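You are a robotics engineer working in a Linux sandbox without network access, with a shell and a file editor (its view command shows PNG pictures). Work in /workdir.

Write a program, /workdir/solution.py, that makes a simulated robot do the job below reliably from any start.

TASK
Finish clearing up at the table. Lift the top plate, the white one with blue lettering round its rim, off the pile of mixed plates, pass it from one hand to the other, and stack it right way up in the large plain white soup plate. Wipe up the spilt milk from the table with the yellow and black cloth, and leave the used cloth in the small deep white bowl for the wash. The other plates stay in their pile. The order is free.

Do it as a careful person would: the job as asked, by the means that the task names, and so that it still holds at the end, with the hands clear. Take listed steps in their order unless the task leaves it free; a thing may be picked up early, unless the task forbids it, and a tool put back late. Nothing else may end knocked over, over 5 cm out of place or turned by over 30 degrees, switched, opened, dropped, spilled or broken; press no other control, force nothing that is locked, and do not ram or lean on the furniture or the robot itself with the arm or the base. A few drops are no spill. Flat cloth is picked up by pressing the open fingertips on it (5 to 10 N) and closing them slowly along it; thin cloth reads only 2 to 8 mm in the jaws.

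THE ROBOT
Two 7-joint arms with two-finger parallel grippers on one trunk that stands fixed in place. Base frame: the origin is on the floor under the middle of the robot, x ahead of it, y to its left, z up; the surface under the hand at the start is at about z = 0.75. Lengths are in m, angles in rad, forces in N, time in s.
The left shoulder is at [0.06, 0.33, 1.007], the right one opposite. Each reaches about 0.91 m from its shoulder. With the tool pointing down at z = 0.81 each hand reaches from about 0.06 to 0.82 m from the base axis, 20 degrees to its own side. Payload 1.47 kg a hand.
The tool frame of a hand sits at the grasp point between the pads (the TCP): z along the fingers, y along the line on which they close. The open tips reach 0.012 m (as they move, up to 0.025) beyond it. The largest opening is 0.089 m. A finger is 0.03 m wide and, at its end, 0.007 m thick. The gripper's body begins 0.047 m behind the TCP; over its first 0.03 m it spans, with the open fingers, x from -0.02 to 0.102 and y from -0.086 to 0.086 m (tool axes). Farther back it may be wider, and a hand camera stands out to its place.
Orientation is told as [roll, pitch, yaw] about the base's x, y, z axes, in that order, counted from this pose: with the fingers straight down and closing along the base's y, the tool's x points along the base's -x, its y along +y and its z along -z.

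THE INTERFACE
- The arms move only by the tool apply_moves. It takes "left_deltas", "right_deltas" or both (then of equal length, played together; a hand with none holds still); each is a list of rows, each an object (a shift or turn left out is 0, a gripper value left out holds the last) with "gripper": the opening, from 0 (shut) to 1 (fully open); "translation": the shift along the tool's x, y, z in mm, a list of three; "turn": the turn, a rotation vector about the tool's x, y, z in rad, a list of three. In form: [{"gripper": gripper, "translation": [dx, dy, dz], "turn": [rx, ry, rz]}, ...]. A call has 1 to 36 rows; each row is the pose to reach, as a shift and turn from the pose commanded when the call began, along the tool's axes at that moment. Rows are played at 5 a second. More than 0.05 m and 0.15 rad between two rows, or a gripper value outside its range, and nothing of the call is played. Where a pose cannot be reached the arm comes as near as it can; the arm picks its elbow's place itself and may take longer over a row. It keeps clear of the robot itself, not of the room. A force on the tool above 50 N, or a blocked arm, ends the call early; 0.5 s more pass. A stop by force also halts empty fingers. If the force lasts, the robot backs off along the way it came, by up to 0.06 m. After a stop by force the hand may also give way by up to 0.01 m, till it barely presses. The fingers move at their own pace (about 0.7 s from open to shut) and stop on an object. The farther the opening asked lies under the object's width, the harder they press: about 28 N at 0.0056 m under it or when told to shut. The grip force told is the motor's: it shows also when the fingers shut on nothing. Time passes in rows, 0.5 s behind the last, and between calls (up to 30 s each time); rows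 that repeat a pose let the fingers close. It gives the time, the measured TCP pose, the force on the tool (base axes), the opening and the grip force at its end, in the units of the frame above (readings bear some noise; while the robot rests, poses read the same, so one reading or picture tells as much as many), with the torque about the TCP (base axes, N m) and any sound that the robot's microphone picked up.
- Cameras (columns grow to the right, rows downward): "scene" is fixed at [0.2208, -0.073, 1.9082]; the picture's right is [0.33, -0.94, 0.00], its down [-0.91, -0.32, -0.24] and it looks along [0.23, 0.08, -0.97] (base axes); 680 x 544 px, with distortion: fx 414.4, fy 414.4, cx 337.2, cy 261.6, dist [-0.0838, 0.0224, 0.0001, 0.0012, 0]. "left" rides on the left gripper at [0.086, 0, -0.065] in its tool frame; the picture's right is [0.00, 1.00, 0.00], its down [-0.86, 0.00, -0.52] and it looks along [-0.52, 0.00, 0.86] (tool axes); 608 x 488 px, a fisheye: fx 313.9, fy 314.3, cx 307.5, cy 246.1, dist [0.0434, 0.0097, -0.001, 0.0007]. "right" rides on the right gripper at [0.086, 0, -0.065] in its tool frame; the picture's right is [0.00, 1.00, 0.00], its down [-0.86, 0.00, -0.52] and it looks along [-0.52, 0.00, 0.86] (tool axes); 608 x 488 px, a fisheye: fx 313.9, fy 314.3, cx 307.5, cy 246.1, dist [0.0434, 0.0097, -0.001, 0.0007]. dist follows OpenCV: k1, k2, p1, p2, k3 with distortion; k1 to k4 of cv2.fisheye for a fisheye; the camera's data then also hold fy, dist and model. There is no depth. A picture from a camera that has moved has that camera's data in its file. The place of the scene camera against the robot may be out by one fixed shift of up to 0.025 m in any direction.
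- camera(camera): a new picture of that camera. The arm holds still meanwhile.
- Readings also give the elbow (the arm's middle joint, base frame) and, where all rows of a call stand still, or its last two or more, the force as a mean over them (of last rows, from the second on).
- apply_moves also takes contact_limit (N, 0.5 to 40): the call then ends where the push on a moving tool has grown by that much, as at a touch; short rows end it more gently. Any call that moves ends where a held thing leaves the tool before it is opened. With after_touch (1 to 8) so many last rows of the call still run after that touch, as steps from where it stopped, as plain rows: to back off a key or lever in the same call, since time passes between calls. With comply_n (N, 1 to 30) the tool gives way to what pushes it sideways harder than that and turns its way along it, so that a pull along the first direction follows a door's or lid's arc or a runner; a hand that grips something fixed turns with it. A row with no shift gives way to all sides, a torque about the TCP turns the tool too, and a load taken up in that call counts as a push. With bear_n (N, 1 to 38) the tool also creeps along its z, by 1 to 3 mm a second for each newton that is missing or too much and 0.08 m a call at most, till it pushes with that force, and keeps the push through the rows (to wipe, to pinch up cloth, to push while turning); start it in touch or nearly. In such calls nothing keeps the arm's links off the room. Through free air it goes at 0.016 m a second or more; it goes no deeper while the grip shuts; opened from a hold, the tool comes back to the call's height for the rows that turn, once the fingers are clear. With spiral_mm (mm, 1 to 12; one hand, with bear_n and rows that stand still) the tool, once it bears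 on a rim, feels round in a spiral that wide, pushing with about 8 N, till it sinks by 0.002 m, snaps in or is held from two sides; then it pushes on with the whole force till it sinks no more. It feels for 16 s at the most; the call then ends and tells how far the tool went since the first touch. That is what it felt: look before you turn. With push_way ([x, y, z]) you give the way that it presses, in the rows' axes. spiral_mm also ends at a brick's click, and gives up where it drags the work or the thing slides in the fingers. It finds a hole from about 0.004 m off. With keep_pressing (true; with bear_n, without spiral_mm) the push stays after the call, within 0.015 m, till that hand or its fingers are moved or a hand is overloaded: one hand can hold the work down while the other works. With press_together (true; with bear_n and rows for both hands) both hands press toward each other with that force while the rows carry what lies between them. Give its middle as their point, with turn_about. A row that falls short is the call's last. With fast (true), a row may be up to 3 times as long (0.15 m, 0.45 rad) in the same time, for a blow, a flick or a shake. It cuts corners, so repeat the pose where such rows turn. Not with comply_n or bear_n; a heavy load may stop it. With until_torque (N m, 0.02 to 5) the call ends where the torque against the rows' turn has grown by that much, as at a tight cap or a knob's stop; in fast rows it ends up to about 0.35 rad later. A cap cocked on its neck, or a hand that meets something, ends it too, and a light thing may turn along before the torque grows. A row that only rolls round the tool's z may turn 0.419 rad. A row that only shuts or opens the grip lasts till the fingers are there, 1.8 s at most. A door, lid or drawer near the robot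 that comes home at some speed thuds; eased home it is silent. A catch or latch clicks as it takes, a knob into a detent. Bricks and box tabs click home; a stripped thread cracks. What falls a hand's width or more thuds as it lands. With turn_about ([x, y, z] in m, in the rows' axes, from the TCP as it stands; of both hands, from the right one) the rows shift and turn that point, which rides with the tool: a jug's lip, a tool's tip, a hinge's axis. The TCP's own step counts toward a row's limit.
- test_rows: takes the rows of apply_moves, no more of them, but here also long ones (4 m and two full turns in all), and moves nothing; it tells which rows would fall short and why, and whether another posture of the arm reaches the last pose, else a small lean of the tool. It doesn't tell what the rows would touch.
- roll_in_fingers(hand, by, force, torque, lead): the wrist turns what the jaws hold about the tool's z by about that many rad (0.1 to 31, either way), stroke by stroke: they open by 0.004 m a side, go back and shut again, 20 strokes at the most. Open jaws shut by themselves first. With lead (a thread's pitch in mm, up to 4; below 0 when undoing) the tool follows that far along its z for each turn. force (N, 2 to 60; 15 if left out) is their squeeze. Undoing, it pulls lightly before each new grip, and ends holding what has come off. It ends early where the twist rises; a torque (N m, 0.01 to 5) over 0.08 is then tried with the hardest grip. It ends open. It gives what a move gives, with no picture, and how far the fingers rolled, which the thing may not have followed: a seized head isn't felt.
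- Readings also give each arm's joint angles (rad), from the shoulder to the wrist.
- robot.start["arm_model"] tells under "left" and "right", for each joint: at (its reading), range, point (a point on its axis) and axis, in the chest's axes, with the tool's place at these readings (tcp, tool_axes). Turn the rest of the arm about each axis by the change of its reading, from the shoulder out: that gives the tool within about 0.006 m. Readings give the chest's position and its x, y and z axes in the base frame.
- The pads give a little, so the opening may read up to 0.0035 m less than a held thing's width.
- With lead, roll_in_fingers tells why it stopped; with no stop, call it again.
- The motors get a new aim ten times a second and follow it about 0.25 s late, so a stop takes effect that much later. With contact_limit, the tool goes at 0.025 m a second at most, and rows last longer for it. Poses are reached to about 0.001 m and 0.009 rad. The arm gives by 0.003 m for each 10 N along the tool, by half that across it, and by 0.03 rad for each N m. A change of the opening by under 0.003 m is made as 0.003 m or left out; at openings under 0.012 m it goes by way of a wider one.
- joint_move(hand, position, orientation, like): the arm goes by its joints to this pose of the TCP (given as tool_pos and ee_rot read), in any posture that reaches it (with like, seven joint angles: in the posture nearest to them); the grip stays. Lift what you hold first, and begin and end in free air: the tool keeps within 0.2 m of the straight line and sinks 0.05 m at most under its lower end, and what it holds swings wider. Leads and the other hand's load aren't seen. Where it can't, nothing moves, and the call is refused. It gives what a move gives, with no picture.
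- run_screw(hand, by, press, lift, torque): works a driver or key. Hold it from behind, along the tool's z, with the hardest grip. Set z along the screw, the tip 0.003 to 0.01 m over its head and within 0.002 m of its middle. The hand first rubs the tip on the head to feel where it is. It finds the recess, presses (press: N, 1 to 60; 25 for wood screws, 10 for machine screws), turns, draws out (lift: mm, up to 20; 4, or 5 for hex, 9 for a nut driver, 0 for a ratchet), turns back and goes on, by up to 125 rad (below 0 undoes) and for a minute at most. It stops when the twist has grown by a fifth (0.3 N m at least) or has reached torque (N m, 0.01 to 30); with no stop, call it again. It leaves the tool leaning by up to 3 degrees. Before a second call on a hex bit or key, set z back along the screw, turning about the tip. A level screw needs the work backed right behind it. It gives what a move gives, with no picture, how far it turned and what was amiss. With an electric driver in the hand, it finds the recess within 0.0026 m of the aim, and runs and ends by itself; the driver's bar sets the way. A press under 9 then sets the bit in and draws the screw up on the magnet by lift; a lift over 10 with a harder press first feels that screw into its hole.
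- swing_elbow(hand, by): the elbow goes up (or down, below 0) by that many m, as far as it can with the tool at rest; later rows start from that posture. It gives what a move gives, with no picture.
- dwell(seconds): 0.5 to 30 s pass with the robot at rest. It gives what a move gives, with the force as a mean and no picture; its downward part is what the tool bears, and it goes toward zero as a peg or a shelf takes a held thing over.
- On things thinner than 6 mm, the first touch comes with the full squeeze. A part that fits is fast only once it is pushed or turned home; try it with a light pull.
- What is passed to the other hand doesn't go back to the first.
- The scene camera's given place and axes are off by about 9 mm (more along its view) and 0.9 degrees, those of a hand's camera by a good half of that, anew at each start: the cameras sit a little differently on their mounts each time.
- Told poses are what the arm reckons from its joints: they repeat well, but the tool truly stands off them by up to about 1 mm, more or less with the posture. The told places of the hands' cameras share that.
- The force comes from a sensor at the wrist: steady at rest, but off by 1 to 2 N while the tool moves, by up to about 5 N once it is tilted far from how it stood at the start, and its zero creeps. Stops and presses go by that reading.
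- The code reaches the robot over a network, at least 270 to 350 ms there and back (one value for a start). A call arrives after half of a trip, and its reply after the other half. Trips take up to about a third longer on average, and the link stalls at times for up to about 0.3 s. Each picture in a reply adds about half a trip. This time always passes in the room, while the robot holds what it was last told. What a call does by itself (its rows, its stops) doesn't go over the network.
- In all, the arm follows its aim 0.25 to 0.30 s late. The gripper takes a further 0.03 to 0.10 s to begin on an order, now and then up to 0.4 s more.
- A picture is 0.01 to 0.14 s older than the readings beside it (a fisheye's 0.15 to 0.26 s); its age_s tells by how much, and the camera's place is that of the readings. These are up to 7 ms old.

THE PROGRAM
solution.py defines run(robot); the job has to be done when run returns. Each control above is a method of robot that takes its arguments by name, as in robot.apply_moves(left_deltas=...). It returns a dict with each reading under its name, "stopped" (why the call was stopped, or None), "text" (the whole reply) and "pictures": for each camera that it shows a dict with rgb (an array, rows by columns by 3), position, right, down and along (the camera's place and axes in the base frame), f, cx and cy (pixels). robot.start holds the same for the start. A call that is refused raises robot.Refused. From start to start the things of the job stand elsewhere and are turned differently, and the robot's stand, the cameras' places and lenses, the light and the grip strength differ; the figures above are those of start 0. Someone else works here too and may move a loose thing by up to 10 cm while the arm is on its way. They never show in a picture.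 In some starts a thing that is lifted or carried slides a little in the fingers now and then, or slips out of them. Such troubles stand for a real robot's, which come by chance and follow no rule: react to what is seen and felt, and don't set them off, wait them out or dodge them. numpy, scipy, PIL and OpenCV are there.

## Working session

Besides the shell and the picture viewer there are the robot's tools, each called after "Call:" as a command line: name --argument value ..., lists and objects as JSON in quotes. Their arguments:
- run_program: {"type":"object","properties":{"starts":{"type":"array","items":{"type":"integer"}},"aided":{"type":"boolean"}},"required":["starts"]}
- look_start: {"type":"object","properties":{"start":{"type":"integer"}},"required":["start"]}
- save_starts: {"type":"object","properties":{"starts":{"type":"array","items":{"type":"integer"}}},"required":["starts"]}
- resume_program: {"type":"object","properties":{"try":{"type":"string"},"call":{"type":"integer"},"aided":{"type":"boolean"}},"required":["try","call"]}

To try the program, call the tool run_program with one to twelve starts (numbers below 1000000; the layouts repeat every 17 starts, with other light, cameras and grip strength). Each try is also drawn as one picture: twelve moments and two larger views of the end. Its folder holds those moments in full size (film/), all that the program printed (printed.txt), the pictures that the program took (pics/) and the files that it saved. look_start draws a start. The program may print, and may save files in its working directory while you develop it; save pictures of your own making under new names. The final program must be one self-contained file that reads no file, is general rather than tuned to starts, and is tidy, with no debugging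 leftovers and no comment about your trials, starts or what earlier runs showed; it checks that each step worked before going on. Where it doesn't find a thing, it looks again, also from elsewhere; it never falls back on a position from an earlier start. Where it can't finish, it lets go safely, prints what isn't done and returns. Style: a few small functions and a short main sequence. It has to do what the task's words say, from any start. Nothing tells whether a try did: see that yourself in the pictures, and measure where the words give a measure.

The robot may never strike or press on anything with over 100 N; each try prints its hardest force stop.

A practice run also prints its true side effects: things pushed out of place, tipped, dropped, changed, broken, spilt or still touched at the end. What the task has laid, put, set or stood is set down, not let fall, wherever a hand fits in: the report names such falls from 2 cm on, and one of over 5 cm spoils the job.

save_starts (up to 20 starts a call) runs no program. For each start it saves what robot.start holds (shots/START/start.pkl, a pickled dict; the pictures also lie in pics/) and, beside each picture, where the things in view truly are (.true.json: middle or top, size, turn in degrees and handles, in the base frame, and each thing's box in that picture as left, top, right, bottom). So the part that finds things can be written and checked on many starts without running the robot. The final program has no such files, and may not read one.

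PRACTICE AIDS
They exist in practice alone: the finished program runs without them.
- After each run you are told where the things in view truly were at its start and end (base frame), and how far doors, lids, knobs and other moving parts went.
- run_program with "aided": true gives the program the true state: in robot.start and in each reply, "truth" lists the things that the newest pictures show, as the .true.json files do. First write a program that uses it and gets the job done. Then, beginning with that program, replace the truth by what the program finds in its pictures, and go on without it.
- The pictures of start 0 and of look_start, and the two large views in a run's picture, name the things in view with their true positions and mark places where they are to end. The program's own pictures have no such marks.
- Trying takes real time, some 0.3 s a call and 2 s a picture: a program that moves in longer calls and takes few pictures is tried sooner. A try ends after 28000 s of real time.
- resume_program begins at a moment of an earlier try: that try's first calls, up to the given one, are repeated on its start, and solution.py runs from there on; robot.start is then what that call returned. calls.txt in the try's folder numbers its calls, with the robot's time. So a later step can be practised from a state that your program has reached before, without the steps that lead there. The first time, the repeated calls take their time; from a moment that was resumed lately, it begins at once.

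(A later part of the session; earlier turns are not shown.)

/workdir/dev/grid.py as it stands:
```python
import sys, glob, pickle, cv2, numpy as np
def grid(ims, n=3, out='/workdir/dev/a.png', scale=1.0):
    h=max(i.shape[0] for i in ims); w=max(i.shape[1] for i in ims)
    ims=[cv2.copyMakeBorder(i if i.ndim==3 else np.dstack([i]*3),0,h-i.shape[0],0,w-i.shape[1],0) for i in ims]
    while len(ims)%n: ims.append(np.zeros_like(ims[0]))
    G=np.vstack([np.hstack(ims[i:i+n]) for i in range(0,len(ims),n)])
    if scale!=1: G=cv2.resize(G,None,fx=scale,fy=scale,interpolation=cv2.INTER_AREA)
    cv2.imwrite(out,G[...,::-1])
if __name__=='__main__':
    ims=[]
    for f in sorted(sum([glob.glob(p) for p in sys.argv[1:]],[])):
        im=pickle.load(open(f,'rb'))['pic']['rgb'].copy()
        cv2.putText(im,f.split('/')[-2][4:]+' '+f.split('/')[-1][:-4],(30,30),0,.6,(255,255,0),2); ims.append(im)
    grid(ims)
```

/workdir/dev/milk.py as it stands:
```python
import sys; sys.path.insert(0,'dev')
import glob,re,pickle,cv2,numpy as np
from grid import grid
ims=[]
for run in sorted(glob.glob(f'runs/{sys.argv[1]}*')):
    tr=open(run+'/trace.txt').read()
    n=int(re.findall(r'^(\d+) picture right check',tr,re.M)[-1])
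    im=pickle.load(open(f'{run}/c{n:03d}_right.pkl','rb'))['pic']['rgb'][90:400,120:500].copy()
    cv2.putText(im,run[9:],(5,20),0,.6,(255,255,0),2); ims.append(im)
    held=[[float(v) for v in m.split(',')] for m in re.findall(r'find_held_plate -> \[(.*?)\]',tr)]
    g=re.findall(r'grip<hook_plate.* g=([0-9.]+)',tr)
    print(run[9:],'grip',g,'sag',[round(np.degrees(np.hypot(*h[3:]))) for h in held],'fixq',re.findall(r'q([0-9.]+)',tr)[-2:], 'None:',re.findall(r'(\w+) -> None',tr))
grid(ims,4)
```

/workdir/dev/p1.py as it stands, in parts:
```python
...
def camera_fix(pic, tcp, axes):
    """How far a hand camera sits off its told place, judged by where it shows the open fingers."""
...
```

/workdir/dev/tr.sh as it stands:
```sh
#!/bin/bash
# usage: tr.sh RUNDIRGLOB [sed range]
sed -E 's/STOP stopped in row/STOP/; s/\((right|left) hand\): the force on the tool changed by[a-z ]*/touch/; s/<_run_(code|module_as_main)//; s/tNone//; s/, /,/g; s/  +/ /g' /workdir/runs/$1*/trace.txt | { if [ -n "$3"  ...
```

Call:
run_program --starts '[101,202,303,404,505,606,707,808,909,1010,1111,1212]'

```text
start 101: the program ran to its end; ended at 202 s after 85 calls; force stops 0; side effects: none; picture: runs/023_start101/film.png
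truly, at the start (base frame, m): lettered plate middle [0.832, 0.337, 0.821], turned -90.0 degrees; large soup plate middle [0.84, -0.09, 0.769], turned 160.0 degrees; microfibre cloth middle [0.665, -0.187, 0.768], its own corners [[0.556, -0.154, 0.755], [0.665, -0.19, 0.753], [0.713, -0.227, 0.753], [0.667, -0.19, 0.791]], 31% lying open; cereal bowl middle [0.378, -0.392, 0.784], turned -143.0 degrees; hanging loop middle [0.704, -0.255, 0.753]
truly, at the end (base frame, m): lettered plate middle [0.839, -0.096, 0.776], turned -113.0 degrees; large soup plate middle [0.84, -0.09, 0.769], turned 160.0 degrees; microfibre cloth middle [0.373, -0.391, 0.791], its own corners [[0.309, -0.343, 0.848], [0.362, -0.389, 0.775], [0.402, -0.449, 0.801], [0.363, -0.38, 0.822]], 19% lying open; cereal bowl middle [0.378, -0.392, 0.784], turned -143.0 degrees; room door middle [1.068, -0.054, 1.002], turned to 0.0 degrees (shut 0.0, open 85.0); flowered plate middle [0.833, 0.336, 0.813], turned -79.0 degrees; ribbed plate middle [0.832, 0.337, 0.806], turned -116.0 degrees; door handle middle [1.068, 0.231, 1.03], turned to -0.0 degrees (shut 0.0, open 40.0); ribbed plate middle [0.831, 0.337, 0.8], turned -51.0 degrees; plastic plate middle [0.831, 0.339, 0.794], turned -90.0 degrees; glazed plate middle [0.831, 0.338, 0.784], turned -15.0 degrees; glazed plate middle [0.831, 0.338, 0.775], turned -70.0 degrees; small soup plate middle [0.832, 0.337, 0.766], turned -90.0 degrees
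truly, parts that move: room door turns from 0 (shut) to 85 (open) degrees: 0 at the start, 0 to 0 on the way, 0 at the end; door handle turns from 0 (shut) to 40 (open) degrees: -0 at the start, -0 to -0 on the way, -0 at the end
All done.

start 202: the program ran to its end; ended at 201 s after 85 calls; force stops 0; side effects: none; picture: runs/023_start202/film.png
truly, at the start (base frame, m): lettered plate middle [0.832, 0.387, 0.821], turned -90.0 degrees; large soup plate middle [0.84, -0.04, 0.769], turned 160.0 degrees; microfibre cloth middle [0.665, -0.137, 0.768], its own corners [[0.556, -0.104, 0.755], [0.665, -0.14, 0.753], [0.713, -0.177, 0.753], [0.667, -0.14, 0.791]], 31% lying open; cereal bowl middle [0.356, -0.308, 0.784], turned -115.0 degrees; hanging loop middle [0.704, -0.205, 0.753]
truly, at the end (base frame, m): lettered plate middle [0.838, -0.047, 0.776], turned -113.0 degrees; large soup plate middle [0.84, -0.04, 0.769], turned 160.0 degrees; microfibre cloth middle [0.354, -0.306, 0.791], its own corners [[0.286, -0.266, 0.851], [0.344, -0.304, 0.783], [0.395, -0.358, 0.805], [0.351, -0.278, 0.823]], 20% lying open; cereal bowl middle [0.356, -0.308, 0.784], turned -115.0 degrees; room door middle [1.068, -0.004, 1.002], turned to 0.0 degrees (shut 0.0, open 85.0); flowered plate middle [0.834, 0.386, 0.813], turned -79.0 degrees; ribbed plate middle [0.833, 0.387, 0.806], turned -116.0 degrees; door handle middle [1.068, 0.281, 1.03], turned to -0.0 degrees (shut 0.0, open 40.0); ribbed plate middle [0.832, 0.387, 0.8], turned -51.0 degrees; plastic plate middle [0.831, 0.388, 0.794], turned -90.0 degrees; glazed plate middle [0.831, 0.388, 0.784], turned -15.0 degrees; glazed plate middle [0.831, 0.388, 0.775], turned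 -70.0 degrees; small soup plate middle [0.832, 0.387, 0.766], turned -90.0 degrees
truly, parts that move: room door turns from 0 (shut) to 85 (open) degrees: 0 at the start, 0 to 0 on the way, 0 at the end; door handle turns from 0 (shut) to 40 (open) degrees: -0 at the start, -0 to -0 on the way, -0 at the end
All done.

start 303: the program ran to its end; ended at 201 s after 85 calls; force stops 0; side effects: none; picture: runs/023_start303/film.png
truly, at the start (base frame, m): lettered plate middle [0.882, 0.337, 0.821], turned -90.0 degrees; large soup plate middle [0.89, -0.09, 0.769], turned 160.0 degrees; microfibre cloth middle [0.715, -0.187, 0.768], its own corners [[0.606, -0.154, 0.755], [0.715, -0.19, 0.753], [0.763, -0.227, 0.753], [0.717, -0.19, 0.791]], 31% lying open; cereal bowl middle [0.402, -0.143, 0.784], turned -93.0 degrees
truly, at the end (base frame, m): lettered plate middle [0.885, -0.094, 0.776], turned -111.0 degrees; large soup plate middle [0.89, -0.09, 0.769], turned 160.0 degrees; microfibre cloth middle [0.406, -0.142, 0.791], its own corners [[0.355, -0.086, 0.838], [0.403, -0.141, 0.78], [0.42, -0.194, 0.793], [0.403, -0.136, 0.825]], 19% lying open; cereal bowl middle [0.402, -0.143, 0.784], turned -93.0 degrees; room door middle [1.118, -0.054, 1.002], turned to 0.0 degrees (shut 0.0, open 85.0); flowered plate middle [0.883, 0.336, 0.813], turned -78.0 degrees; ribbed plate middle [0.882, 0.337, 0.806], turned -115.0 degrees; ribbed plate middle [0.881, 0.337, 0.8], turned -50.0 degrees; door handle middle [1.118, 0.231, 1.03], turned to -0.0 degrees (shut 0.0, open 40.0); plastic plate middle [0.881, 0.339, 0.794], turned -90.0 degrees; glazed plate middle [0.881, 0.338, 0.784], turned -15.0 degrees; glazed plate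 middle [0.881, 0.338, 0.775], turned -70.0 degrees; small soup plate middle [0.882, 0.337, 0.766], turned -90.0 degrees
truly, parts that move: room door turns from 0 (shut) to 85 (open) degrees: 0 at the start, 0 to 0 on the way, 0 at the end; door handle turns from 0 (shut) to 40 (open) degrees: -0 at the start, -0 to -0 on the way, -0 at the end
All done.

start 404: the program ran to its end; ended at 201 s after 86 calls; force stops 0; side effects: none; picture: runs/023_start404/film.png
truly, at the start (base frame, m): lettered plate middle [0.882, 0.287, 0.821], turned -90.0 degrees; large soup plate middle [0.89, -0.14, 0.769], turned 160.0 degrees; microfibre cloth middle [0.715, -0.237, 0.768], its own corners [[0.606, -0.204, 0.755], [0.715, -0.24, 0.753], [0.763, -0.277, 0.753], [0.717, -0.24, 0.791]], 31% lying open; cereal bowl middle [0.5, -0.333, 0.784], turned -151.0 degrees; hanging loop middle [0.754, -0.305, 0.753]
truly, at the end (base frame, m): lettered plate middle [0.891, -0.141, 0.776], turned -110.0 degrees; large soup plate middle [0.89, -0.141, 0.769], turned 159.0 degrees; microfibre cloth middle [0.504, -0.334, 0.79], its own corners [[0.434, -0.306, 0.831], [0.499, -0.331, 0.777], [0.531, -0.387, 0.798], [0.501, -0.333, 0.82]], 18% lying open; cereal bowl middle [0.5, -0.333, 0.784], turned -151.0 degrees; room door middle [1.118, -0.104, 1.002], turned to 0.0 degrees (shut 0.0, open 85.0); flowered plate middle [0.883, 0.286, 0.813], turned -78.0 degrees; door handle middle [1.118, 0.181, 1.03], turned to -0.0 degrees (shut 0.0, open 40.0); ribbed plate middle [0.882, 0.286, 0.806], turned -115.0 degrees; ribbed plate middle [0.882, 0.287, 0.8], turned -50.0 degrees; plastic plate middle [0.881, 0.288, 0.794], turned -90.0 degrees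; hanging loop middle [0.511, -0.383, 0.783]; glazed plate middle [0.881, 0.288, 0.784], turned -15.0 degrees; glazed plate middle [0.881, 0.288, 0.775], turned -70.0 degrees; small soup plate middle [0.882, 0.287, 0.766], turned -90.0 degrees
truly, parts that move: room door turns from 0 (shut) to 85 (open) degrees: 0 at the start, 0 to 0 on the way, 0 at the end; door handle turns from 0 (shut) to 40 (open) degrees: -0 at the start, -0 to -0 on the way, -0 at the end
All done.

start 505: the program ran to its end; ended at 202 s after 85 calls; force stops 0; side effects: none; picture: runs/023_start505/film.png
truly, at the start (base frame, m): lettered plate middle [0.832, 0.237, 0.821], turned -90.0 degrees; large soup plate middle [0.84, -0.19, 0.769], turned 160.0 degrees; microfibre cloth middle [0.665, -0.287, 0.768], its own corners [[0.556, -0.254, 0.755], [0.665, -0.29, 0.753], [0.713, -0.327, 0.753], [0.667, -0.29, 0.791]], 31% lying open; cereal bowl middle [0.322, -0.329, 0.784], turned -54.0 degrees
truly, at the end (base frame, m): lettered plate middle [0.839, -0.196, 0.776], turned -112.0 degrees; large soup plate middle [0.84, -0.19, 0.769], turned 160.0 degrees; microfibre cloth middle [0.322, -0.325, 0.793], its own corners [[0.338, -0.31, 0.761], [0.309, -0.323, 0.788], [0.374, -0.349, 0.786], [0.327, -0.322, 0.837]], 18% lying open; cereal bowl middle [0.322, -0.329, 0.784], turned -54.0 degrees; room door middle [1.068, -0.154, 1.002], turned to 0.0 degrees (shut 0.0, open 85.0); door handle middle [1.068, 0.131, 1.03], turned to -0.0 degrees (shut 0.0, open 40.0); flowered plate middle [0.833, 0.236, 0.813], turned -79.0 degrees; ribbed plate middle [0.832, 0.237, 0.806], turned -115.0 degrees; ribbed plate middle [0.831, 0.237, 0.8], turned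 -50.0 degrees; plastic plate middle [0.831, 0.239, 0.794], turned -90.0 degrees; glazed plate middle [0.831, 0.238, 0.784], turned -15.0 degrees; glazed plate middle [0.831, 0.238, 0.775], turned -70.0 degrees; small soup plate middle [0.832, 0.237, 0.766], turned -90.0 degrees
truly, parts that move: room door turns from 0 (shut) to 85 (open) degrees: 0 at the start, 0 to 0 on the way, 0 at the end; door handle turns from 0 (shut) to 40 (open) degrees: -0 at the start, -0 to -0 on the way, -0 at the end
All done.

start 606: the program ran to its end; ended at 207 s after 87 calls; force stops 0; side effects: none; picture: runs/023_start606/film.png
truly, at the start (base frame, m): lettered plate middle [0.832, 0.237, 0.821], turned -90.0 degrees; large soup plate middle [0.84, -0.19, 0.769], turned 160.0 degrees; microfibre cloth middle [0.665, -0.287, 0.768], its own corners [[0.556, -0.254, 0.755], [0.665, -0.29, 0.753], [0.713, -0.327, 0.753], [0.667, -0.29, 0.791]], 31% lying open; cereal bowl middle [0.31, -0.465, 0.784], turned -173.0 degrees
truly, at the end (base frame, m): lettered plate middle [0.839, -0.194, 0.776], turned -112.0 degrees; large soup plate middle [0.84, -0.19, 0.769], turned 160.0 degrees; microfibre cloth middle [0.312, -0.464, 0.79], its own corners [[0.244, -0.433, 0.837], [0.303, -0.463, 0.779], [0.318, -0.51, 0.809], [0.304, -0.458, 0.822]], 18% lying open; cereal bowl middle [0.31, -0.465, 0.784], turned -173.0 degrees; room door middle [1.068, -0.154, 1.002], turned to 0.0 degrees (shut 0.0, open 85.0); flowered plate middle [0.833, 0.236, 0.813], turned -78.0 degrees; door handle middle [1.068, 0.131, 1.03], turned to -0.0 degrees (shut 0.0, open 40.0); ribbed plate middle [0.832, 0.237, 0.806], turned -115.0 degrees; ribbed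 plate middle [0.831, 0.237, 0.8], turned -50.0 degrees; plastic plate middle [0.831, 0.238, 0.794], turned -90.0 degrees; glazed plate middle [0.831, 0.238, 0.784], turned -15.0 degrees; glazed plate middle [0.831, 0.238, 0.775], turned -70.0 degrees; small soup plate middle [0.832, 0.237, 0.766], turned -90.0 degrees
truly, parts that move: room door turns from 0 (shut) to 85 (open) degrees: 0 at the start, 0 to 0 on the way, 0 at the end; door handle turns from 0 (shut) to 40 (open) degrees: -0 at the start, -0 to -0 on the way, -0 at the end
All done.

start 707: the program ran to its end; ended at 197 s after 85 calls; force stops 0; side effects: none; picture: runs/023_start707/film.png
truly, at the start (base frame, m): lettered plate middle [0.832, 0.437, 0.821], turned -90.0 degrees; large soup plate middle [0.84, 0.01, 0.769], turned 160.0 degrees; microfibre cloth middle [0.665, -0.087, 0.768], its own corners [[0.556, -0.054, 0.755], [0.665, -0.09, 0.753], [0.713, -0.127, 0.753], [0.667, -0.09, 0.791]], 31% lying open; cereal bowl middle [0.364, -0.315, 0.784], turned 86.0 degrees; hanging loop middle [0.704, -0.155, 0.753]
truly, at the end (base frame, m): lettered plate middle [0.839, 0.005, 0.776], turned -112.0 degrees; large soup plate middle [0.84, 0.01, 0.769], turned 160.0 degrees; microfibre cloth middle [0.368, -0.316, 0.791], its own corners [[0.31, -0.267, 0.835], [0.367, -0.313, 0.777], [0.379, -0.361, 0.781], [0.366, -0.308, 0.826]], 18% lying open; cereal bowl middle [0.364, -0.315, 0.784], turned 86.0 degrees; room door middle [1.068, 0.046, 1.002], turned to 0.0 degrees (shut 0.0, open 85.0); flowered plate middle [0.834, 0.437, 0.813], turned -78.0 degrees; ribbed plate middle [0.833, 0.437, 0.806], turned -115.0 degrees; ribbed plate middle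 [0.832, 0.438, 0.8], turned -50.0 degrees; door handle middle [1.068, 0.331, 1.03], turned to -0.0 degrees (shut 0.0, open 40.0); plastic plate middle [0.831, 0.439, 0.794], turned -90.0 degrees; glazed plate middle [0.831, 0.438, 0.784], turned -15.0 degrees; glazed plate middle [0.831, 0.438, 0.775], turned -70.0 degrees; small soup plate middle [0.832, 0.437, 0.766], turned -90.0 degrees
truly, parts that move: room door turns from 0 (shut) to 85 (open) degrees: 0 at the start, 0 to 0 on the way, 0 at the end; door handle turns from 0 (shut) to 40 (open) degrees: -0 at the start, -0 to -0 on the way, -0 at the end
All done.

start 808: the program ran to its end; ended at 203 s after 86 calls; force stops 0; side effects: none; picture: runs/023_start808/film.png
truly, at the start (base frame, m): lettered plate middle [0.832, 0.337, 0.821], turned -90.0 degrees; large soup plate middle [0.84, -0.09, 0.769], turned 160.0 degrees; microfibre cloth middle [0.665, -0.187, 0.768], its own corners [[0.556, -0.154, 0.755], [0.665, -0.19, 0.753], [0.713, -0.227, 0.753], [0.667, -0.19, 0.791]], 31% lying open; cereal bowl middle [0.358, -0.274, 0.784], turned -175.0 degrees; hanging loop middle [0.704, -0.255, 0.753]
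truly, at the end (base frame, m): lettered plate middle [0.837, -0.092, 0.776], turned -110.0 degrees; large soup plate middle [0.84, -0.091, 0.769], turned 159.0 degrees; microfibre cloth middle [0.361, -0.272, 0.79], its own corners [[0.342, -0.206, 0.823], [0.355, -0.275, 0.783], [0.376, -0.336, 0.805], [0.358, -0.268, 0.826]], 19% lying open; cereal bowl middle [0.358, -0.274, 0.784], turned -175.0 degrees; room door middle [1.068, -0.054, 1.002], turned to 0.0 degrees (shut 0.0, open 85.0); flowered plate middle [0.831, 0.337, 0.813], turned -79.0 degrees; ribbed plate middle [0.832, 0.337, 0.806], turned -115.0 degrees; door handle middle [1.068, 0.231, 1.03], turned to -0.0 degrees (shut 0.0, open 40.0); ribbed plate middle [0.831, 0.337, 0.8], turned -50.0 degrees; plastic plate middle [0.831, 0.338, 0.794], turned -90.0 degrees; glazed plate middle [0.831, 0.338, 0.784], turned -15.0 degrees; glazed plate middle [0.831, 0.338, 0.775], turned -70.0 degrees; small soup plate middle [0.832, 0.337, 0.766], turned -90.0 degrees
truly, parts that move: room door turns from 0 (shut) to 85 (open) degrees: 0 at the start, 0 to 0 on the way, 0 at the end; door handle turns from 0 (shut) to 40 (open) degrees: -0 at the start, -0 to -0 on the way, -0 at the end
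All done.

start 909: the program ran to its end; ended at 202 s after 86 calls; force stops 0; side effects: none; picture: runs/023_start909/film.png
truly, at the start (base frame, m): lettered plate middle [0.832, 0.238, 0.821], turned -90.0 degrees; large soup plate middle [0.84, -0.19, 0.769], turned 160.0 degrees; microfibre cloth middle [0.665, -0.286, 0.768], its own corners [[0.556, -0.254, 0.755], [0.665, -0.29, 0.753], [0.713, -0.327, 0.753], [0.667, -0.29, 0.791]], 31% lying open; cereal bowl middle [0.391, -0.449, 0.784], turned -167.0 degrees; hanging loop middle [0.704, -0.354, 0.753]
truly, at the end (base frame, m): lettered plate middle [0.84, -0.194, 0.776], turned -110.0 degrees; large soup plate middle [0.84, -0.19, 0.769], turned 160.0 degrees; microfibre cloth middle [0.394, -0.448, 0.791], its own corners [[0.343, -0.394, 0.837], [0.391, -0.448, 0.781], [0.414, -0.505, 0.792], [0.392, -0.44, 0.825]], 18% lying open; cereal bowl middle [0.391, -0.449, 0.784], turned -167.0 degrees; room door middle [1.068, -0.153, 1.002], turned to 0.0 degrees (shut 0.0, open 85.0); flowered plate middle [0.833, 0.236, 0.813], turned -78.0 degrees; door handle middle [1.068, 0.132, 1.03], turned to -0.0 degrees (shut 0.0, open 40.0); ribbed plate middle [0.832, 0.237, 0.806], turned -115.0 degrees; ribbed plate middle [0.831, 0.237, 0.8], turned -50.0 degrees; plastic plate middle [0.831, 0.239, 0.794], turned -90.0 degrees; glazed plate middle [0.831, 0.238, 0.784], turned -15.0 degrees; glazed plate middle [0.831, 0.238, 0.775], turned -70.0 degrees; small soup plate middle [0.832, 0.237, 0.766], turned -90.0 degrees
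truly, parts that move: room door turns from 0 (shut) to 85 (open) degrees: 0 at the start, 0 to 0 on the way, 0 at the end; door handle turns from 0 (shut) to 40 (open) degrees: -0 at the start, -0 to -0 on the way, -0 at the end
All done.

start 1010: the program ran to its end; ended at 204 s after 88 calls; force stops 0; side effects: none; picture: runs/023_start1010/film.png
truly, at the start (base frame, m): lettered plate middle [0.832, 0.387, 0.821], turned -90.0 degrees; large soup plate middle [0.84, -0.04, 0.769], turned 160.0 degrees; microfibre cloth middle [0.665, -0.137, 0.768], its own corners [[0.556, -0.104, 0.755], [0.665, -0.14, 0.753], [0.713, -0.177, 0.753], [0.667, -0.14, 0.791]], 31% lying open; cereal bowl middle [0.327, -0.378, 0.784], turned 76.0 degrees; hanging loop middle [0.704, -0.205, 0.753]; tumbler middle [0.56, -0.675, 0.796], turned -90.0 degrees
truly, at the end (base frame, m): lettered plate middle [0.836, -0.045, 0.776], turned -113.0 degrees; large soup plate middle [0.84, -0.04, 0.769], turned 160.0 degrees; microfibre cloth middle [0.321, -0.378, 0.792], its own corners [[0.242, -0.357, 0.845], [0.307, -0.377, 0.776], [0.379, -0.402, 0.786], [0.309, -0.361, 0.83]], 19% lying open; cereal bowl middle [0.327, -0.378, 0.784], turned 76.0 degrees; room door middle [1.068, -0.004, 1.002], turned to 0.0 degrees (shut 0.0, open 85.0); flowered plate middle [0.833, 0.386, 0.813], turned -79.0 degrees; ribbed plate middle [0.833, 0.387, 0.806], turned -115.0 degrees; door handle middle [1.068, 0.281, 1.03], turned to -0.0 degrees (shut 0.0, open 40.0); ribbed plate middle [0.832, 0.387, 0.8], turned -50.0 degrees; plastic plate middle [0.831, 0.388, 0.794], turned -90.0 degrees; glazed plate middle [0.831, 0.388, 0.784], turned -15.0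 degrees; glazed plate middle [0.831, 0.388, 0.775], turned -70.0 degrees; small soup plate middle [0.832, 0.387, 0.766], turned -90.0 degrees
truly, parts that move: room door turns from 0 (shut) to 85 (open) degrees: 0 at the start, 0 to 0 on the way, 0 at the end; door handle turns from 0 (shut) to 40 (open) degrees: -0 at the start, -0 to -0 on the way, -0 at the end
All done.

start 1111: the program ran to its end; ended at 212 s after 93 calls; force stops 0; side effects: none; picture: runs/023_start1111/film.png
truly, at the start (base frame, m): lettered plate middle [0.832, 0.337, 0.821], turned -90.0 degrees; large soup plate middle [0.84, -0.09, 0.769], turned 160.0 degrees; microfibre cloth middle [0.665, -0.187, 0.768], its own corners [[0.556, -0.154, 0.755], [0.665, -0.19, 0.753], [0.713, -0.227, 0.753], [0.667, -0.19, 0.791]], 31% lying open; cereal bowl middle [0.428, -0.218, 0.784], turned -15.0 degrees; hanging loop middle [0.704, -0.255, 0.753]
truly, at the end (base frame, m): lettered plate middle [0.839, -0.095, 0.776], turned -111.0 degrees; large soup plate middle [0.84, -0.09, 0.769], turned 160.0 degrees; microfibre cloth middle [0.429, -0.214, 0.79], its own corners [[0.379, -0.16, 0.843], [0.423, -0.215, 0.783], [0.46, -0.268, 0.791], [0.421, -0.208, 0.824]], 18% lying open; cereal bowl middle [0.428, -0.218, 0.784], turned -15.0 degrees; room door middle [1.068, -0.054, 1.002], turned to 0.0 degrees (shut 0.0, open 85.0); flowered plate middle [0.831, 0.337, 0.813], turned -79.0 degrees; ribbed plate middle [0.832, 0.337, 0.806], turned -115.0 degrees; door handle middle [1.068, 0.231, 1.03], turned to -0.0 degrees (shut 0.0, open 40.0); ribbed plate middle [0.831, 0.338, 0.8], turned -50.0 degrees; plastic plate middle [0.831, 0.339,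 0.794], turned -90.0 degrees; glazed plate middle [0.831, 0.338, 0.784], turned -15.0 degrees; hanging loop middle [0.444, -0.273, 0.794]; glazed plate middle [0.831, 0.338, 0.775], turned -70.0 degrees; small soup plate middle [0.832, 0.337, 0.766], turned -90.0 degrees
truly, parts that move: room door turns from 0 (shut) to 85 (open) degrees: 0 at the start, 0 to 0 on the way, 0 at the end; door handle turns from 0 (shut) to 40 (open) degrees: -0 at the start, -0 to -0 on the way, -0 at the end
All done.

start 1212: the program ran to its end; ended at 193 s after 87 calls; force stops 0; side effects: none; picture: runs/023_start1212/film.png
truly, at the start (base frame, m): lettered plate middle [0.832, 0.238, 0.821], turned -90.0 degrees; large soup plate middle [0.84, -0.19, 0.769], turned 160.0 degrees; microfibre cloth middle [0.665, -0.286, 0.768], its own corners [[0.556, -0.254, 0.755], [0.665, -0.29, 0.753], [0.713, -0.327, 0.753], [0.667, -0.29, 0.791]], 31% lying open; cereal bowl middle [0.374, -0.306, 0.784], turned -44.0 degrees; hanging loop middle [0.704, -0.354, 0.753]
truly, at the end (base frame, m): lettered plate middle [0.836, -0.195, 0.776], turned -111.0 degrees; large soup plate middle [0.84, -0.19, 0.769], turned 160.0 degrees; microfibre cloth middle [0.378, -0.304, 0.791], its own corners [[0.322, -0.251, 0.839], [0.375, -0.302, 0.778], [0.391, -0.355, 0.788], [0.376, -0.302, 0.825]], 18% lying open; cereal bowl middle [0.374, -0.306, 0.784], turned -44.0 degrees; room door middle [1.068, -0.153, 1.002], turned to 0.0 degrees (shut 0.0, open 85.0); flowered plate middle [0.833, 0.236, 0.813], turned -79.0 degrees; door handle middle [1.068, 0.132, 1.03], turned to -0.0 degrees (shut 0.0, open 40.0); ribbed plate middle [0.832, 0.237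, 0.806], turned -115.0 degrees; ribbed plate middle [0.831, 0.238, 0.8], turned -50.0 degrees; plastic plate middle [0.831, 0.239, 0.794], turned -90.0 degrees; glazed plate middle [0.831, 0.238, 0.784], turned -15.0 degrees; glazed plate middle [0.831, 0.238, 0.775], turned -70.0 degrees; small soup plate middle [0.832, 0.237, 0.766], turned -90.0 degrees; hanging loop middle [0.381, -0.35, 0.775]
truly, parts that move: room door turns from 0 (shut) to 85 (open) degrees: 0 at the start, 0 to 0 on the way, 0 at the end; door handle turns from 0 (shut) to 40 (open) degrees: -0 at the start, -0 to -0 on the way, -0 at the end
All done.
```

```bash
cd /workdir && python dev/milk.py 023 && python - <<'E'
import cv2
im=cv2.imread('/workdir/dev/a.png'); cv2.imwrite('/workdir/dev/a.png',cv2.resize(im,None,fx=.75,fy=.75,interpolation=cv2.INTER_AREA))
E
for r in runs/023*; do echo -n "$(grep 'lower<' $r/trace.txt | sed -E 's/.*p=\[[^,]*,[^,]*, ([^]]*)\].*/\1/') "; done; echo; dev/tr.sh 023_start1111 | grep -E 'find_|milk_cells' | cut -c1-80 | tr '\n' ';'
```

```text
start101 grip ['26.5'] sag [1, 1] fixq ['0.87', '1.00'] None: ['milk_cells', 'milk_cells']
start1010 grip ['21.3'] sag [1, 0] fixq ['0.83', '0.99'] None: ['find_bowl', 'find_bowl', 'milk_cells', 'milk_cells', 'find_soup_plate']
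start1111 grip ['26.0'] sag [2, 0] fixq ['0.84', '0.97'] None: ['find_bowl', 'find_bowl', 'milk_cells', 'milk_cells', 'find_soup_plate', 'find_soup_plate']
start1212 grip ['22.2'] sag [2, 0] fixq ['1.00', '0.92'] None: ['milk_cells', 'milk_cells', 'find_soup_plate', 'find_soup_plate']
start202 grip ['20.4'] sag [1, 0] fixq ['0.87', '0.93'] None: ['milk_cells', 'milk_cells']
start303 grip ['23.2'] sag [1, 1] fixq ['0.89', '0.93'] None: ['milk_cells', 'milk_cells']
start404 grip ['25.1'] sag [1, 0] fixq ['0.91', '0.95'] None: ['milk_cells', 'milk_cells']
start505 grip ['19.9'] sag [2, 0] fixq ['0.99', '0.91'] None: ['milk_cells', 'find_bowl', 'milk_cells']
start606 grip ['25.6'] sag [2, 1] fixq ['0.89', '0.91'] None: ['find_bowl', 'milk_cells', 'milk_cells']
start707 grip ['27.0'] sag [2, 0] fixq ['0.84', '0.99'] None: ['milk_cells', 'milk_cells']
start808 grip ['26.2'] sag [1, 1] fixq ['0.79', '0.99'] None: ['milk_cells', 'milk_cells']
start909 grip ['18.8'] sag [2, 0] fixq ['0.79', '0.47'] None: ['milk_cells', 'milk_cells']
0.8012 0.8017 0.7989 0.8 0.8014 0.802 0.7992 0.8007 0.8001 0.8 0.8011 0.7995 
 milk_cells -> 2149 cells at [ 0.485 -0.035 0.75 ]; find_bowl -> None; find_cloth -> [0.6666,-0.1957,0.775]; find_bowl -> None; find_bowl -> [0.4229,-0.2142,0.8175]; find_bowl -> [0.4302,-0.215,0.8187]; milk_cells -> 2109 cells at [ 0.495 -0.026 0.75 ]; milk_cells -> 2110 cells at [ 0.495 -0.026 0.75 ]; find_cloth -> [0.6673,-0.1819,0.775]; find_cloth -> [0.6643,-0.1828,0.775]; find_bowl -> [0.4252,-0.2164,0.8175]; milk_cells -> None; find_bowl -> [0.4246,-0.2185,0.8174]; find_bowl -> [0.4258,-0.2186,0.8173]; find_bowl -> [0.4307,-0.2153,0.8185]; find_bowl -> [0.4307,-0.2153,0.8185]; milk_cells -> None; find_plate -> [0.8224,0.3395,0.8667,0.0205,0.0001]; find_soup_plate -> None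; find_plate -> [0.8279,0.3383,0.8359,-0.0223,-0.0455]; find_soup_plate -> None; find_soup_plate -> [0.8344,-0.0804,0.7875]; find_soup_plate -> [0.8444,-0.0903,0.7885]; find_plate -> [0.8313,0.3365,0.8382,0.0074,0.0064]; find_plate -> [0.8322,0.3357,0.8378,0.0015,0.0052]; find_held_plate -> [0.646,0.1182,0.8999,0.0295,0.0175]; find_soup_plate -> [0.8423,-0.0892,0.7885]; find_held_plate -> [0.8275,-0.1216,0.8997,0.0016,0.0032]; find_soup_plate -> [0.8385,-0.0903,0.7869]; find_soup_plate -> [0.8386,-0.0903,0.7871];
```

View /workdir/dev/a.png

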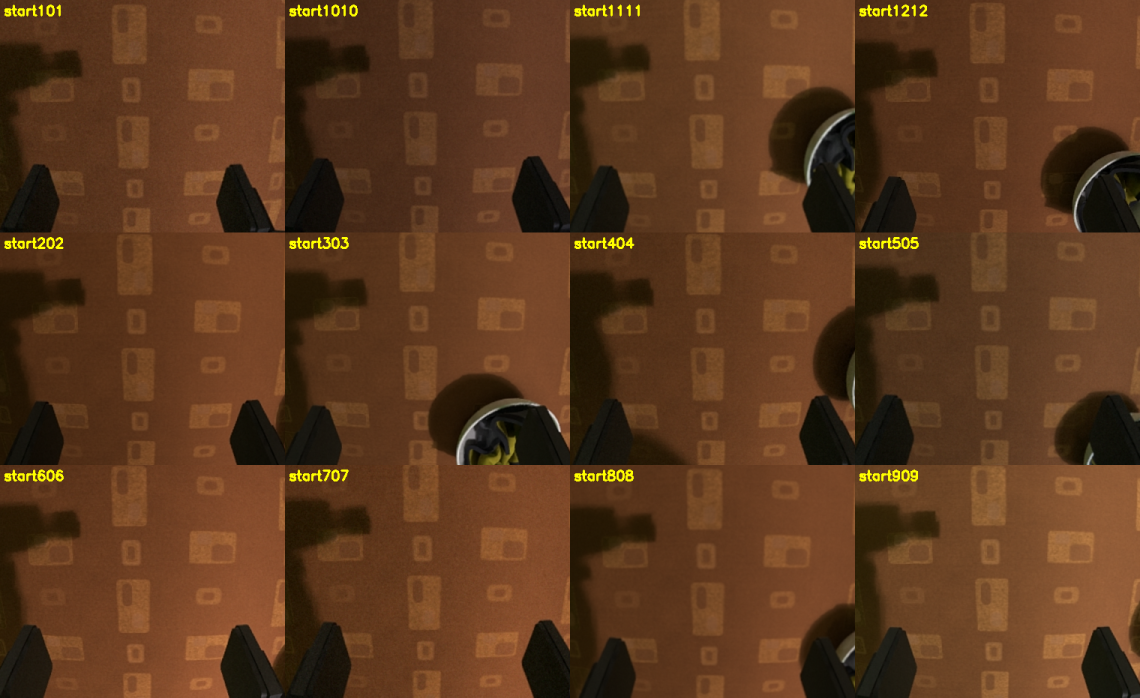

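```bash
cd /workdir && for s in 909 808; do grep -B1 camera_fix runs/023_start$s/trace.txt | grep -v '^--' | paste - - | sed -E 's/ +/ /g; s/picture //; s/camera_fix -> //' | cut -c1-80; echo; done; python - <<'E'
import re,glob,numpy as np
for run in sorted(glob.glob('/workdir/runs/01[579]*')+glob.glob('/workdir/runs/023*')):
    tr=open(run+'/trace.txt').read(); o=run.split('start')[1]+':'
    for side in ('left','right'):
        q=[float(x) for x in re.findall(r'picture %s \S+\n +camera_fix.* q([0-9.]+)'%side,tr)]
        o+=' %s%.2f'%(side[0],max(q,default=0))
    print(o,end=' | ')
E
```

```text
8 right seek<prepare	 [-1.845 0.924 -0.393] q0.84
10 right seek<prepare	 [-2.227 1.044 -0.542] q0.97
20 left bowl_has_moved<wipe	 [-0.174 -3.949 -4.197] q0.79
27 left wipe<_run_code	 [-0.281 -4.079 -3.963] q0.83
29 left bowl_has_moved<leave_in_bowl	 [-0.302 -4.061 -3.949] q0.84
31 left bowl_has_moved<leave_in_bowl	 [-0.279 -4.051 -3.914] q0.83
47 left seek<prepare	 [ 0.173 -4.499 -3.419] q0.87
51 left seek<lift	 [-0.572 -4.531 -3.959] q0.89
75 left stack<_run_code	 [-0.492 -5.221 -3.205] q0.74
80 left off_centre<stack	 [-0.336 -5.073 -4.688] q0.79
86 left off_centre<<genexpr>	 [-0.79 -4.876 -2.644] q0.47

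8 right seek<prepare	 [-3.257 -5.142 -0.469] q0.74
10 right seek<prepare	 [-3.869 -4.951 0.095] q0.91
20 left bowl_has_moved<wipe	 [-4.194 4.097 -4.701] q0.74
27 left wipe<_run_code	 [-4.129 4.017 -4.918] q0.79
29 left bowl_has_moved<leave_in_bowl	 [-4.112 3.906 -4.905] q0.80
31 left bowl_has_moved<leave_in_bowl	 [-4.128 3.987 -4.83 ] q0.79
47 left seek<prepare	 [-3.481 4.504 -4.323] q0.99

20: l0.95 r1.00 | 27: l0.97 r1.00 | 30: l0.97 r1.00 | 31: l1.00 r0.95 | 32: l0.99 r0.93 | 33: l0.93 r1.00 | 34: l0.99 r0.95 | 35: l1.00 r0.93 | 1001: l0.99 r0.95 | 10010: l0.92 r1.00 | 11011: l0.84 r0.99 | 12012: l1.00 r0.99 | 2002: l0.93 r0.92 | 3003: l0.96 r0.97 | 4004: l0.95 r1.00 | 5005: l1.00 r0.97 | 6006: l0.96 r0.93 | 7007: l0.96 r0.91 | 8008: l0.91 r0.96 | 9009: l1.00 r0.95 | 43: l0.95 r1.00 | 44: l0.82 r0.91 | 45: l0.92 r0.96 | 46: l0.92 r0.97 | 48: l0.89 r1.00 | 49: l0.83 r0.96 | 50: l0.72 r0.96 | 101: l1.00 r1.00 | 1010: l0.99 r0.93 | 1111: l0.97 r1.00 | 1212: l0.92 r1.00 | 202: l0.93 r0.92 | 303: l0.93 r0.95 | 404: l0.95 r0.91 | 505: l0.91 r0.99 | 606: l0.91 r0.96 | 707: l0.99 r0.97 | 808: l0.99 r0.91 | 909: l0.89 r0.97 | 
```

```bash
cd /workdir && cat dev/p1.py dev/p2.py > /tmp/final.py && cp /tmp/final.py dev/v2.py && cp dev/v2.py solution.py && wc -l /tmp/final.py && awk 'length>120{print FILENAME": "FNR": "length}' /tmp/final.py && python - <<'E'
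import ast,re
src=open('/tmp/final.py').read(); t=ast.parse(src)
names=[n.name for n in ast.walk(t) if isinstance(n,(ast.FunctionDef,ast.ClassDef))]+[x.id for n in t.body if isinstance(n,ast.Assign) for x in ast.walk(n.targets[0]) if isinstance(x,ast.Name)]
print([n for n in names if len(re.findall(r'\b'+n+r'\b',src))<2])
print(sorted([(n.end_lineno-n.lineno+1,n.name) for n in ast.walk(t) if isinstance(n,ast.FunctionDef)])[-8:])
E
sed -n '/^# -* the cloth/,$p' /tmp/final.py
```

```text
842 /tmp/final.py
/tmp/final.py: 1: 121
/tmp/final.py: 17: 127
/tmp/final.py: 175: 121
/tmp/final.py: 252: 121
/tmp/final.py: 522: 121
['run', 'CAMERA', 'PLATE_HEIGHT']
[(17, 'project'), (17, 'wipe'), (18, 'hand_over'), (19, 'hover'), (19, 'pick'), (21, 'work'), (22, 'fit_outline'), (22, 'hook_plate')]
# ---------------------------------------------------------------- the cloth

class ClothJob:
    """The right hand wipes up the milk and leaves the cloth in the bowl, while the left one watches."""

    def __init__(self, left, right):
        self.left, self.right, self.spill = left, right, None
        self.milk, self.bowl, self.cloth = Thing('milk', find_milk), Thing('bowl', find_bowl), Thing('cloth', find_cloth)
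        self.ready = self.put_away = False

    def steps(self):
        return {'wiping up the milk': self.ready and self.spill is None, 'leaving the cloth in the bowl': self.put_away}

    def prepare(self):
        survey(self.left, self.right, (self.milk, self.bowl, self.cloth))
        self.right.jump((0.35, -0.6, 1.1), pointing_down(np.pi), [-0.7, 0, 0, 1.7, 0, 1.4, -0.7])
        self.left.jump((0.45, 0.33, 1.17), pointing_down(-1.5, -0.35), [0, 0, 0, 1.7, 0.3, 1.4, 1.4])
        self.bowl.seek(self.right, from_above)
        self.milk.seek(self.right, from_above)
        self.spill = milk_cells(self.right.look(), self.milk.place, 0.2, 40)
        self.ready = True

    def pick(self):
        """Presses the open fingertips on the cloth and closes them along it."""
        hand = self.right
        spot = self.cloth.seek(hand, from_above)
        in_bowl = apart(spot, self.bowl.place) < BOWL_RADIUS + 0.03
        opening = 0.05 if in_bowl else OPEN
        axes = pointing_down(np.pi, np.interp(hand.distance_to(spot), (0.7, 0.8), (0, 0.4)))
        hand.move(at_height(spot, TABLE + 0.15), axes)
        now = find_cloth(hand.look(), spot, 0.2)
        if now is None or apart(now, spot) > 0.03:
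            raise Failed('the cloth has moved')
        if in_bowl:
            spot = self.bowl.place + (spot - self.bowl.place) * min(0.02 / apart(spot, self.bowl.place), 1)
        hand.move(at_height(spot, TABLE + (0.12 if in_bowl else 0.07)), axes, opening)
        hand.move(at_height(spot, TABLE + 0.012), axes, step=0.004, contact_limit=4)
        hand.grip(opening, opening, *np.linspace(opening, 0, 13), 0, 0, bear_n=6)
        if not hand.holds():
            raise Failed('the fingers missed the cloth')
        self.put_away = False

    def bowl_has_moved(self):
        """Notes it if the left camera, or else the scene camera, clearly shows the bowl somewhere else."""
        pic, place = self.left.look(), self.bowl.place
        seen, slack = find_bowl(pic, place, 0.12, 0.8), 0.025
        if seen is None and find_bowl(pic, place, 0.015, 0.5) is None:
            seen, slack = find_bowl(take_picture(self.left.robot, 'scene'), place, 0.14, 0.8), 0.05
        if seen is None or apart(seen, place) < slack:
            return False
        self.bowl.place = seen
        return True

    def off_the_bowl(self, point):
        away = at_height(point - self.bowl.place, 0)
        return point + away * max(0.14 / np.linalg.norm(away) - 1, 0)

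    def wipe(self):
        """Presses the cloth on the spill, rubs out to its edge and back in, and looks at what is left."""
        hand, axes = self.right, pointing_down(np.pi)
        middle = self.spill.mean(0)
        radius = np.clip(np.linalg.norm(self.spill - middle, axis=1).max() + 0.003, 0.025, 0.07)
        self.bowl_has_moved()
        hand.move(self.off_the_bowl(at_height(middle, CARRY)), axes, step=0.02)
        hand.move(at_height(hand.tcp, TABLE + 0.08), axes, step=0.012)
        hand.move(at_height(hand.tcp, TABLE + 0.022), axes, step=0.004, contact_limit=4)
        radii = radius * np.r_[np.linspace(0.1, 1, 12), np.ones(20), np.linspace(1, 0.2, 24)]
        path = [self.off_the_bowl(middle + r * along(0.4 * k)) for k, r in enumerate(radii)]
        for part in (path[:28], path[28:]):
            hand.follow([(at_height(point, hand.tcp[2]), axes) for point in part], bear_n=6)
        rise(hand, CARRY, 0.015)
        if not hand.holds():
            raise Failed('the cloth has slipped out')
        self.spill = milk_cells(self.left.look(), self.milk.place, 0.2, 40)

    def leave_in_bowl(self):
        hand, axes = self.right, pointing_down(np.pi)
        for height in (CARRY, TABLE + 0.19):
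            hand.move(at_height(self.bowl.place, height), axes, step=0.02)
            if self.bowl_has_moved():
                raise Failed('the bowl has moved')
        hand.move(at_height(self.bowl.place, TABLE + 0.048), axes, step=0.006, contact_limit=4)
        if hand.tcp[2] > TABLE + BOWL_HEIGHT + 0.015:
            raise Failed('the cloth does not go into the bowl')
        hand.grip(0.05, 0.05)
        self.cloth.place = self.bowl.place
        rise(hand, CARRY, 0.015)

    def check(self):
        """Looks from above whether the cloth lies in the bowl and the table is clean."""
        from_above(self.right, self.bowl.place)
        pic = self.right.look()
        bowl = find_bowl(pic, self.bowl.place, 0.14, 0.4)
        self.bowl.place = self.bowl.place if bowl is None else bowl
        self.put_away = cloth_is_in(pic, self.bowl.place)
        from_above(self.right, self.milk.place)
        self.spill = milk_cells(self.right.look(), self.milk.place, 0.2, 60)

    def attempt(self):
        if not self.ready:
            self.prepare()
        if not self.right.holds():
            self.pick()
        rise(self.right, CARRY, 0.015)
        for _ in range(4):
            if self.spill is not None:
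                self.wipe()
        self.leave_in_bowl()
        self.check()

    def bring_to_free_spot(self, hand):
        rise(hand, CARRY, 0.015)
        hand.move(at_height(self.milk.place, CARRY))


# ---------------------------------------------------------------- the plate

def hook_plate(hand, rim, attempt):
    """Slips the lower finger between the top plate and the one below it, and closes on the flange."""
    heading = hand.heading_to(rim, 0.4 + (0, 0, 0.2, -0.2)[attempt % 4])
    axes, opening, gap = hand.sideways(heading, FLANGE), 0.02, (-0.006, -0.0035, -0.0085)[attempt % 3]

    def pose(radius, height):
        """The lower fingertip this far from the plate's middle and this high over its rim."""
        return rim[:3] - radius * along(heading) + height * UP + axes @ [0, hand.sign * opening / 2, -TIP], axes

    hand.move(*pose(0.14, 0.09), opening)
    rim, before = find_plate(hand.look(), rim, 0.03), rim
    if rim is None or apart(rim, before) > 0.02:
        raise Failed('the plate has moved')
    hand.move(*pose(0.128, 0), step=0.02)
    if hand.move(*pose(0.106, gap), step=0.005, contact_limit=4):
        raise Failed('the finger met the pile too early')
    hand.move(*pose(0.08, gap), step=0.001, contact_limit=3)
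    edge = (pose(0, 0)[0] - hand.tcp) @ along(heading)
    corners = pose(edge, gap), pose(edge, gap + 0.011), pose(edge - 0.005, gap + 0.027)
    hand.follow(line(*corners[:2], 0.003) + line(*corners[1:], 0.003))
    hand.move(*pose(edge - 0.028, gap + 0.022), step=0.0015)
    hand.grip(0, 0)


def pinch_plate(hand, rim, heading, dip, opening):
    """Closes on the flange of a plate whose rim is free."""
    tilt = turn([*rim[3:], 0])
    axes = tilt @ hand.sideways(heading, dip)
    goal = rim[:3] - tilt @ (GRIP_RADIUS * along(heading) + 0.0085 * UP) - TIP * axes[:, 2]
    before = goal - 0.05 * axes[:, 2]
    hand.move(at_height(before, max(before[2] + 0.06, TABLE + 0.17)), axes, opening)
    if not hand.move(before, axes, step=0.005, contact_limit=4):
        hand.move(goal, axes, step=0.005, contact_limit=4)
    if np.linalg.norm(hand.tcp - goal) > 0.012:
        raise Failed(f'the {hand.side} fingers did not get round the rim')
    hand.grip(0, 0, 0, 0, 0, comply_n=2)


def free_heading(hand, rim, soup):
    """The handiest heading that meets a loose plate's rim neither at its low side nor inside the soup plate."""
    for inward in (0.4, 0.7, 0.1, 1.0, -0.2, 1.3, -0.5):
        heading = hand.heading_to(rim, inward)
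        edge = rim[:3] - PLATE_RADIUS * turn([*rim[3:], 0]) @ along(heading)
        in_soup = apart(edge, soup) < SOUP_RADIUS + 0.005 and edge[2] < soup[2] + 0.012
        if edge[2] > rim[2] - 0.006 and not in_soup:
            return heading
    raise Failed('the fingers cannot get under the rim')


def carry(hand, middle, heading):
    """Brings the middle of the held plate's rim to this place."""
    axes = hand.sideways(heading, FLANGE)
    rise(hand, PASS_POINT[2], 0.006)
    hand.move(middle - GRIP_RADIUS * along(heading) - 0.008 * UP - TIP * axes[:, 2], axes, step=0.015)


class PlateJob:
    """The left hand lifts the plate off the pile, and the right one takes it over and stacks it."""

    def __init__(self, left, right):
        self.left, self.right, self.lifts = left, right, 0
        self.plate, self.soup = Thing('lettered plate', find_plate), Thing('soup plate', self.find_soup)
        self.ready = self.passed = self.stacked = False

    def steps(self):
        return {'passing the plate from hand to hand': self.passed, 'stacking it in the soup plate': self.stacked}

    def find_soup(self, pic, near, reach):
        found = find_soup_plate(pic, near, reach)
        on_pile = found is not None and self.plate.place is not None and apart(found, self.plate.place) < 0.15
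        return None if on_pile else found

    def prepare(self):
        survey(self.left, self.right, (self.plate, self.soup))
        for hand in (self.right, self.left):
            hand.jump((0.55, hand.sign * 0.3, 1.08), hand.sideways(-hand.sign * 0.5, 0.7),
                      [-hand.sign * 0.5, 0.3, 0.1, 2.0, 2.3, 0.7, -1.2])
        self.plate.seek(self.left, from_side)
        self.soup.seek(self.right, from_side)
        self.ready = True

    def lift(self, hand):
        """Takes the plate from the pile, or from wherever it has come to rest."""
        if self.lifts:
            survey(self.left, self.right, [self.plate])
        self.lifts += 1
        rim = self.plate.seek(self.left, from_side)
        if hand is self.right:
            park(self.left)
        if rim[2] > TABLE + 0.07 and np.hypot(*rim[3:]) < 0.12 and apart(rim, self.soup.place) > 0.2:
            hook_plate(hand, rim, self.lifts - 1)
        else:
            pinch_plate(hand, rim, free_heading(hand, rim, self.soup.place), 0.5, 0.026)
        if not hand.holds() or hand.width > 0.009:
            hand.grip(0.026, 0.026)
            raise Failed('the fingers did not close on the plate alone')

    def hand_over(self):
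        left, right = self.left, self.right
        if not right.holds():
            carry(left, PASS_POINT, -PASS_HEADING)
            for heading, dip, back, up in ((PASS_HEADING, 0.6, 0.16, 0.15), (PASS_HEADING - 0.2, 0.8, 0.19, 0.2)):
                right.move(PASS_POINT - back * along(PASS_HEADING) + up * UP, right.sideways(heading, dip), OPEN)
                rim = find_held_plate(right.look(), left)
                if rim is not None:
                    break
            else:
                raise Failed('the plate is not to be seen in the left hand')
            pinch_plate(right, rim, PASS_HEADING, FLANGE, 0.034)
        if not right.holds():
            raise Failed('the right fingers missed the plate')
        left.grip(0.035, 0.035)
        self.passed = True
        left.move(left.tcp - 0.07 * left.axes[:, 2], step=0.01)
        withdraw(left)

    def hover(self):
        """Holds the plate just short of the soup plate until a fresh look shows that in the expected place."""
        left, right = self.left, self.right
        for _ in range(4):
            soup = self.soup.place
            heading = right.heading_to(soup, np.interp(right.distance_to(soup), (0.87, 1.0), (0.8, 0.15)))
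            carry(right, at_height(soup, PASS_POINT[2]) - 0.03 * along(heading), heading)
            from_side(left, soup - 0.05 * along(heading))
            seen = find_soup_plate(right.look(), soup, 0.13, 0.55, 0)
            seen = find_soup_plate(left.look(), soup, 0.13, 0.55, 1) if seen is None else seen
            if seen is None:
                park(left)
                carry(right, PASS_POINT - 0.12 * along(PASS_HEADING), PASS_HEADING)
                self.soup.place = next(self.soup.glances(left.robot, soup, 0.25), soup)
                continue
            self.soup.place = seen
            if apart(seen, soup) < 0.02:
                return
        raise Failed('the soup plate is not to be seen')

    def stack(self):
        self.hover()
        hand, rim = self.right, find_held_plate(self.left.look(), self.right)
        offset = GRIP_RADIUS * hand.ahead() if rim is None else rim[:3] - hand.tip()
        sag = 0 if rim is None else 2 * PLATE_RADIUS * np.hypot(*rim[3:])
        over = at_height(self.soup.place - offset, TABLE + SOUP_HEIGHT + 0.025 + sag) - TIP * hand.axes[:, 2]
        hand.move(at_height(over, hand.tcp[2]), step=0.01)
        if not hand.move(over, step=0.006, contact_limit=4):
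            lower(hand)
        off = self.off_centre(self.left)
        if off > 0.028 or (np.isnan(off) and hand.tip()[2] > TABLE + SOUP_HEIGHT + 0.012):
            raise Failed('the plate does not go into the soup plate')
        let_go(hand)

    def off_centre(self, hand):
        """How far this hand sees the lettered face off the middle of the soup plate; NaN if it misses either."""
        from_side(hand, self.soup.place)
        pic = hand.look()
        soup = find_soup_plate(pic, self.soup.place, 0.13, 0.6, 0)
        middle = None if soup is None else lettering_middle(pic, soup + 0.003 * UP, 0.1)
        return np.nan if middle is None else apart(middle, soup)

    def is_stacked(self):
        return any(self.off_centre(hand) < 0.02 for hand in (self.left, self.right))

    def attempt(self):
        if not self.ready:
            self.prepare()
        if not self.passed:
            if not self.left.holds() and not self.right.holds():
                self.lift(self.left)
            self.hand_over()
        elif not self.right.holds():
            park(self.right)
            if not self.is_stacked():
                self.lift(self.right)
        if self.right.holds():
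            self.stack()
        self.stacked = self.is_stacked()

    def bring_to_free_spot(self, hand):
        park(self.right if hand is self.left else self.left)
        carry(hand, PASS_POINT, -hand.sign * PASS_HEADING)


# ---------------------------------------------------------------- the whole job

def work(job, hands, attempts=7):
    """Tries until the job is done; failing that, sets down whatever is held. Returns the steps that are left."""
    for _ in range(attempts):
        try:
            for hand in hands:
                withdraw(hand)
            job.attempt()
        except Failed as why:
            print(f'Trying again: {why}')
        if all(job.steps().values()):
            break
    for hand in hands:
        try:
            if hand.holds():
                job.bring_to_free_spot(hand)
                lower(hand)
                let_go(hand)
            withdraw(hand)
        except Failed as why:
            print(f'While letting go: {why}')
    return [step for step, done in job.steps().items() if not done]


def run(robot):
    readings = dict(robot.start)
    hands = Hand(robot, 'left', readings), Hand(robot, 'right', readings)
    undone = work(ClothJob(*hands), hands) + work(PlateJob(*hands), hands)
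    print('Not done: ' + '; '.join(undone) if undone else 'All done.')
```

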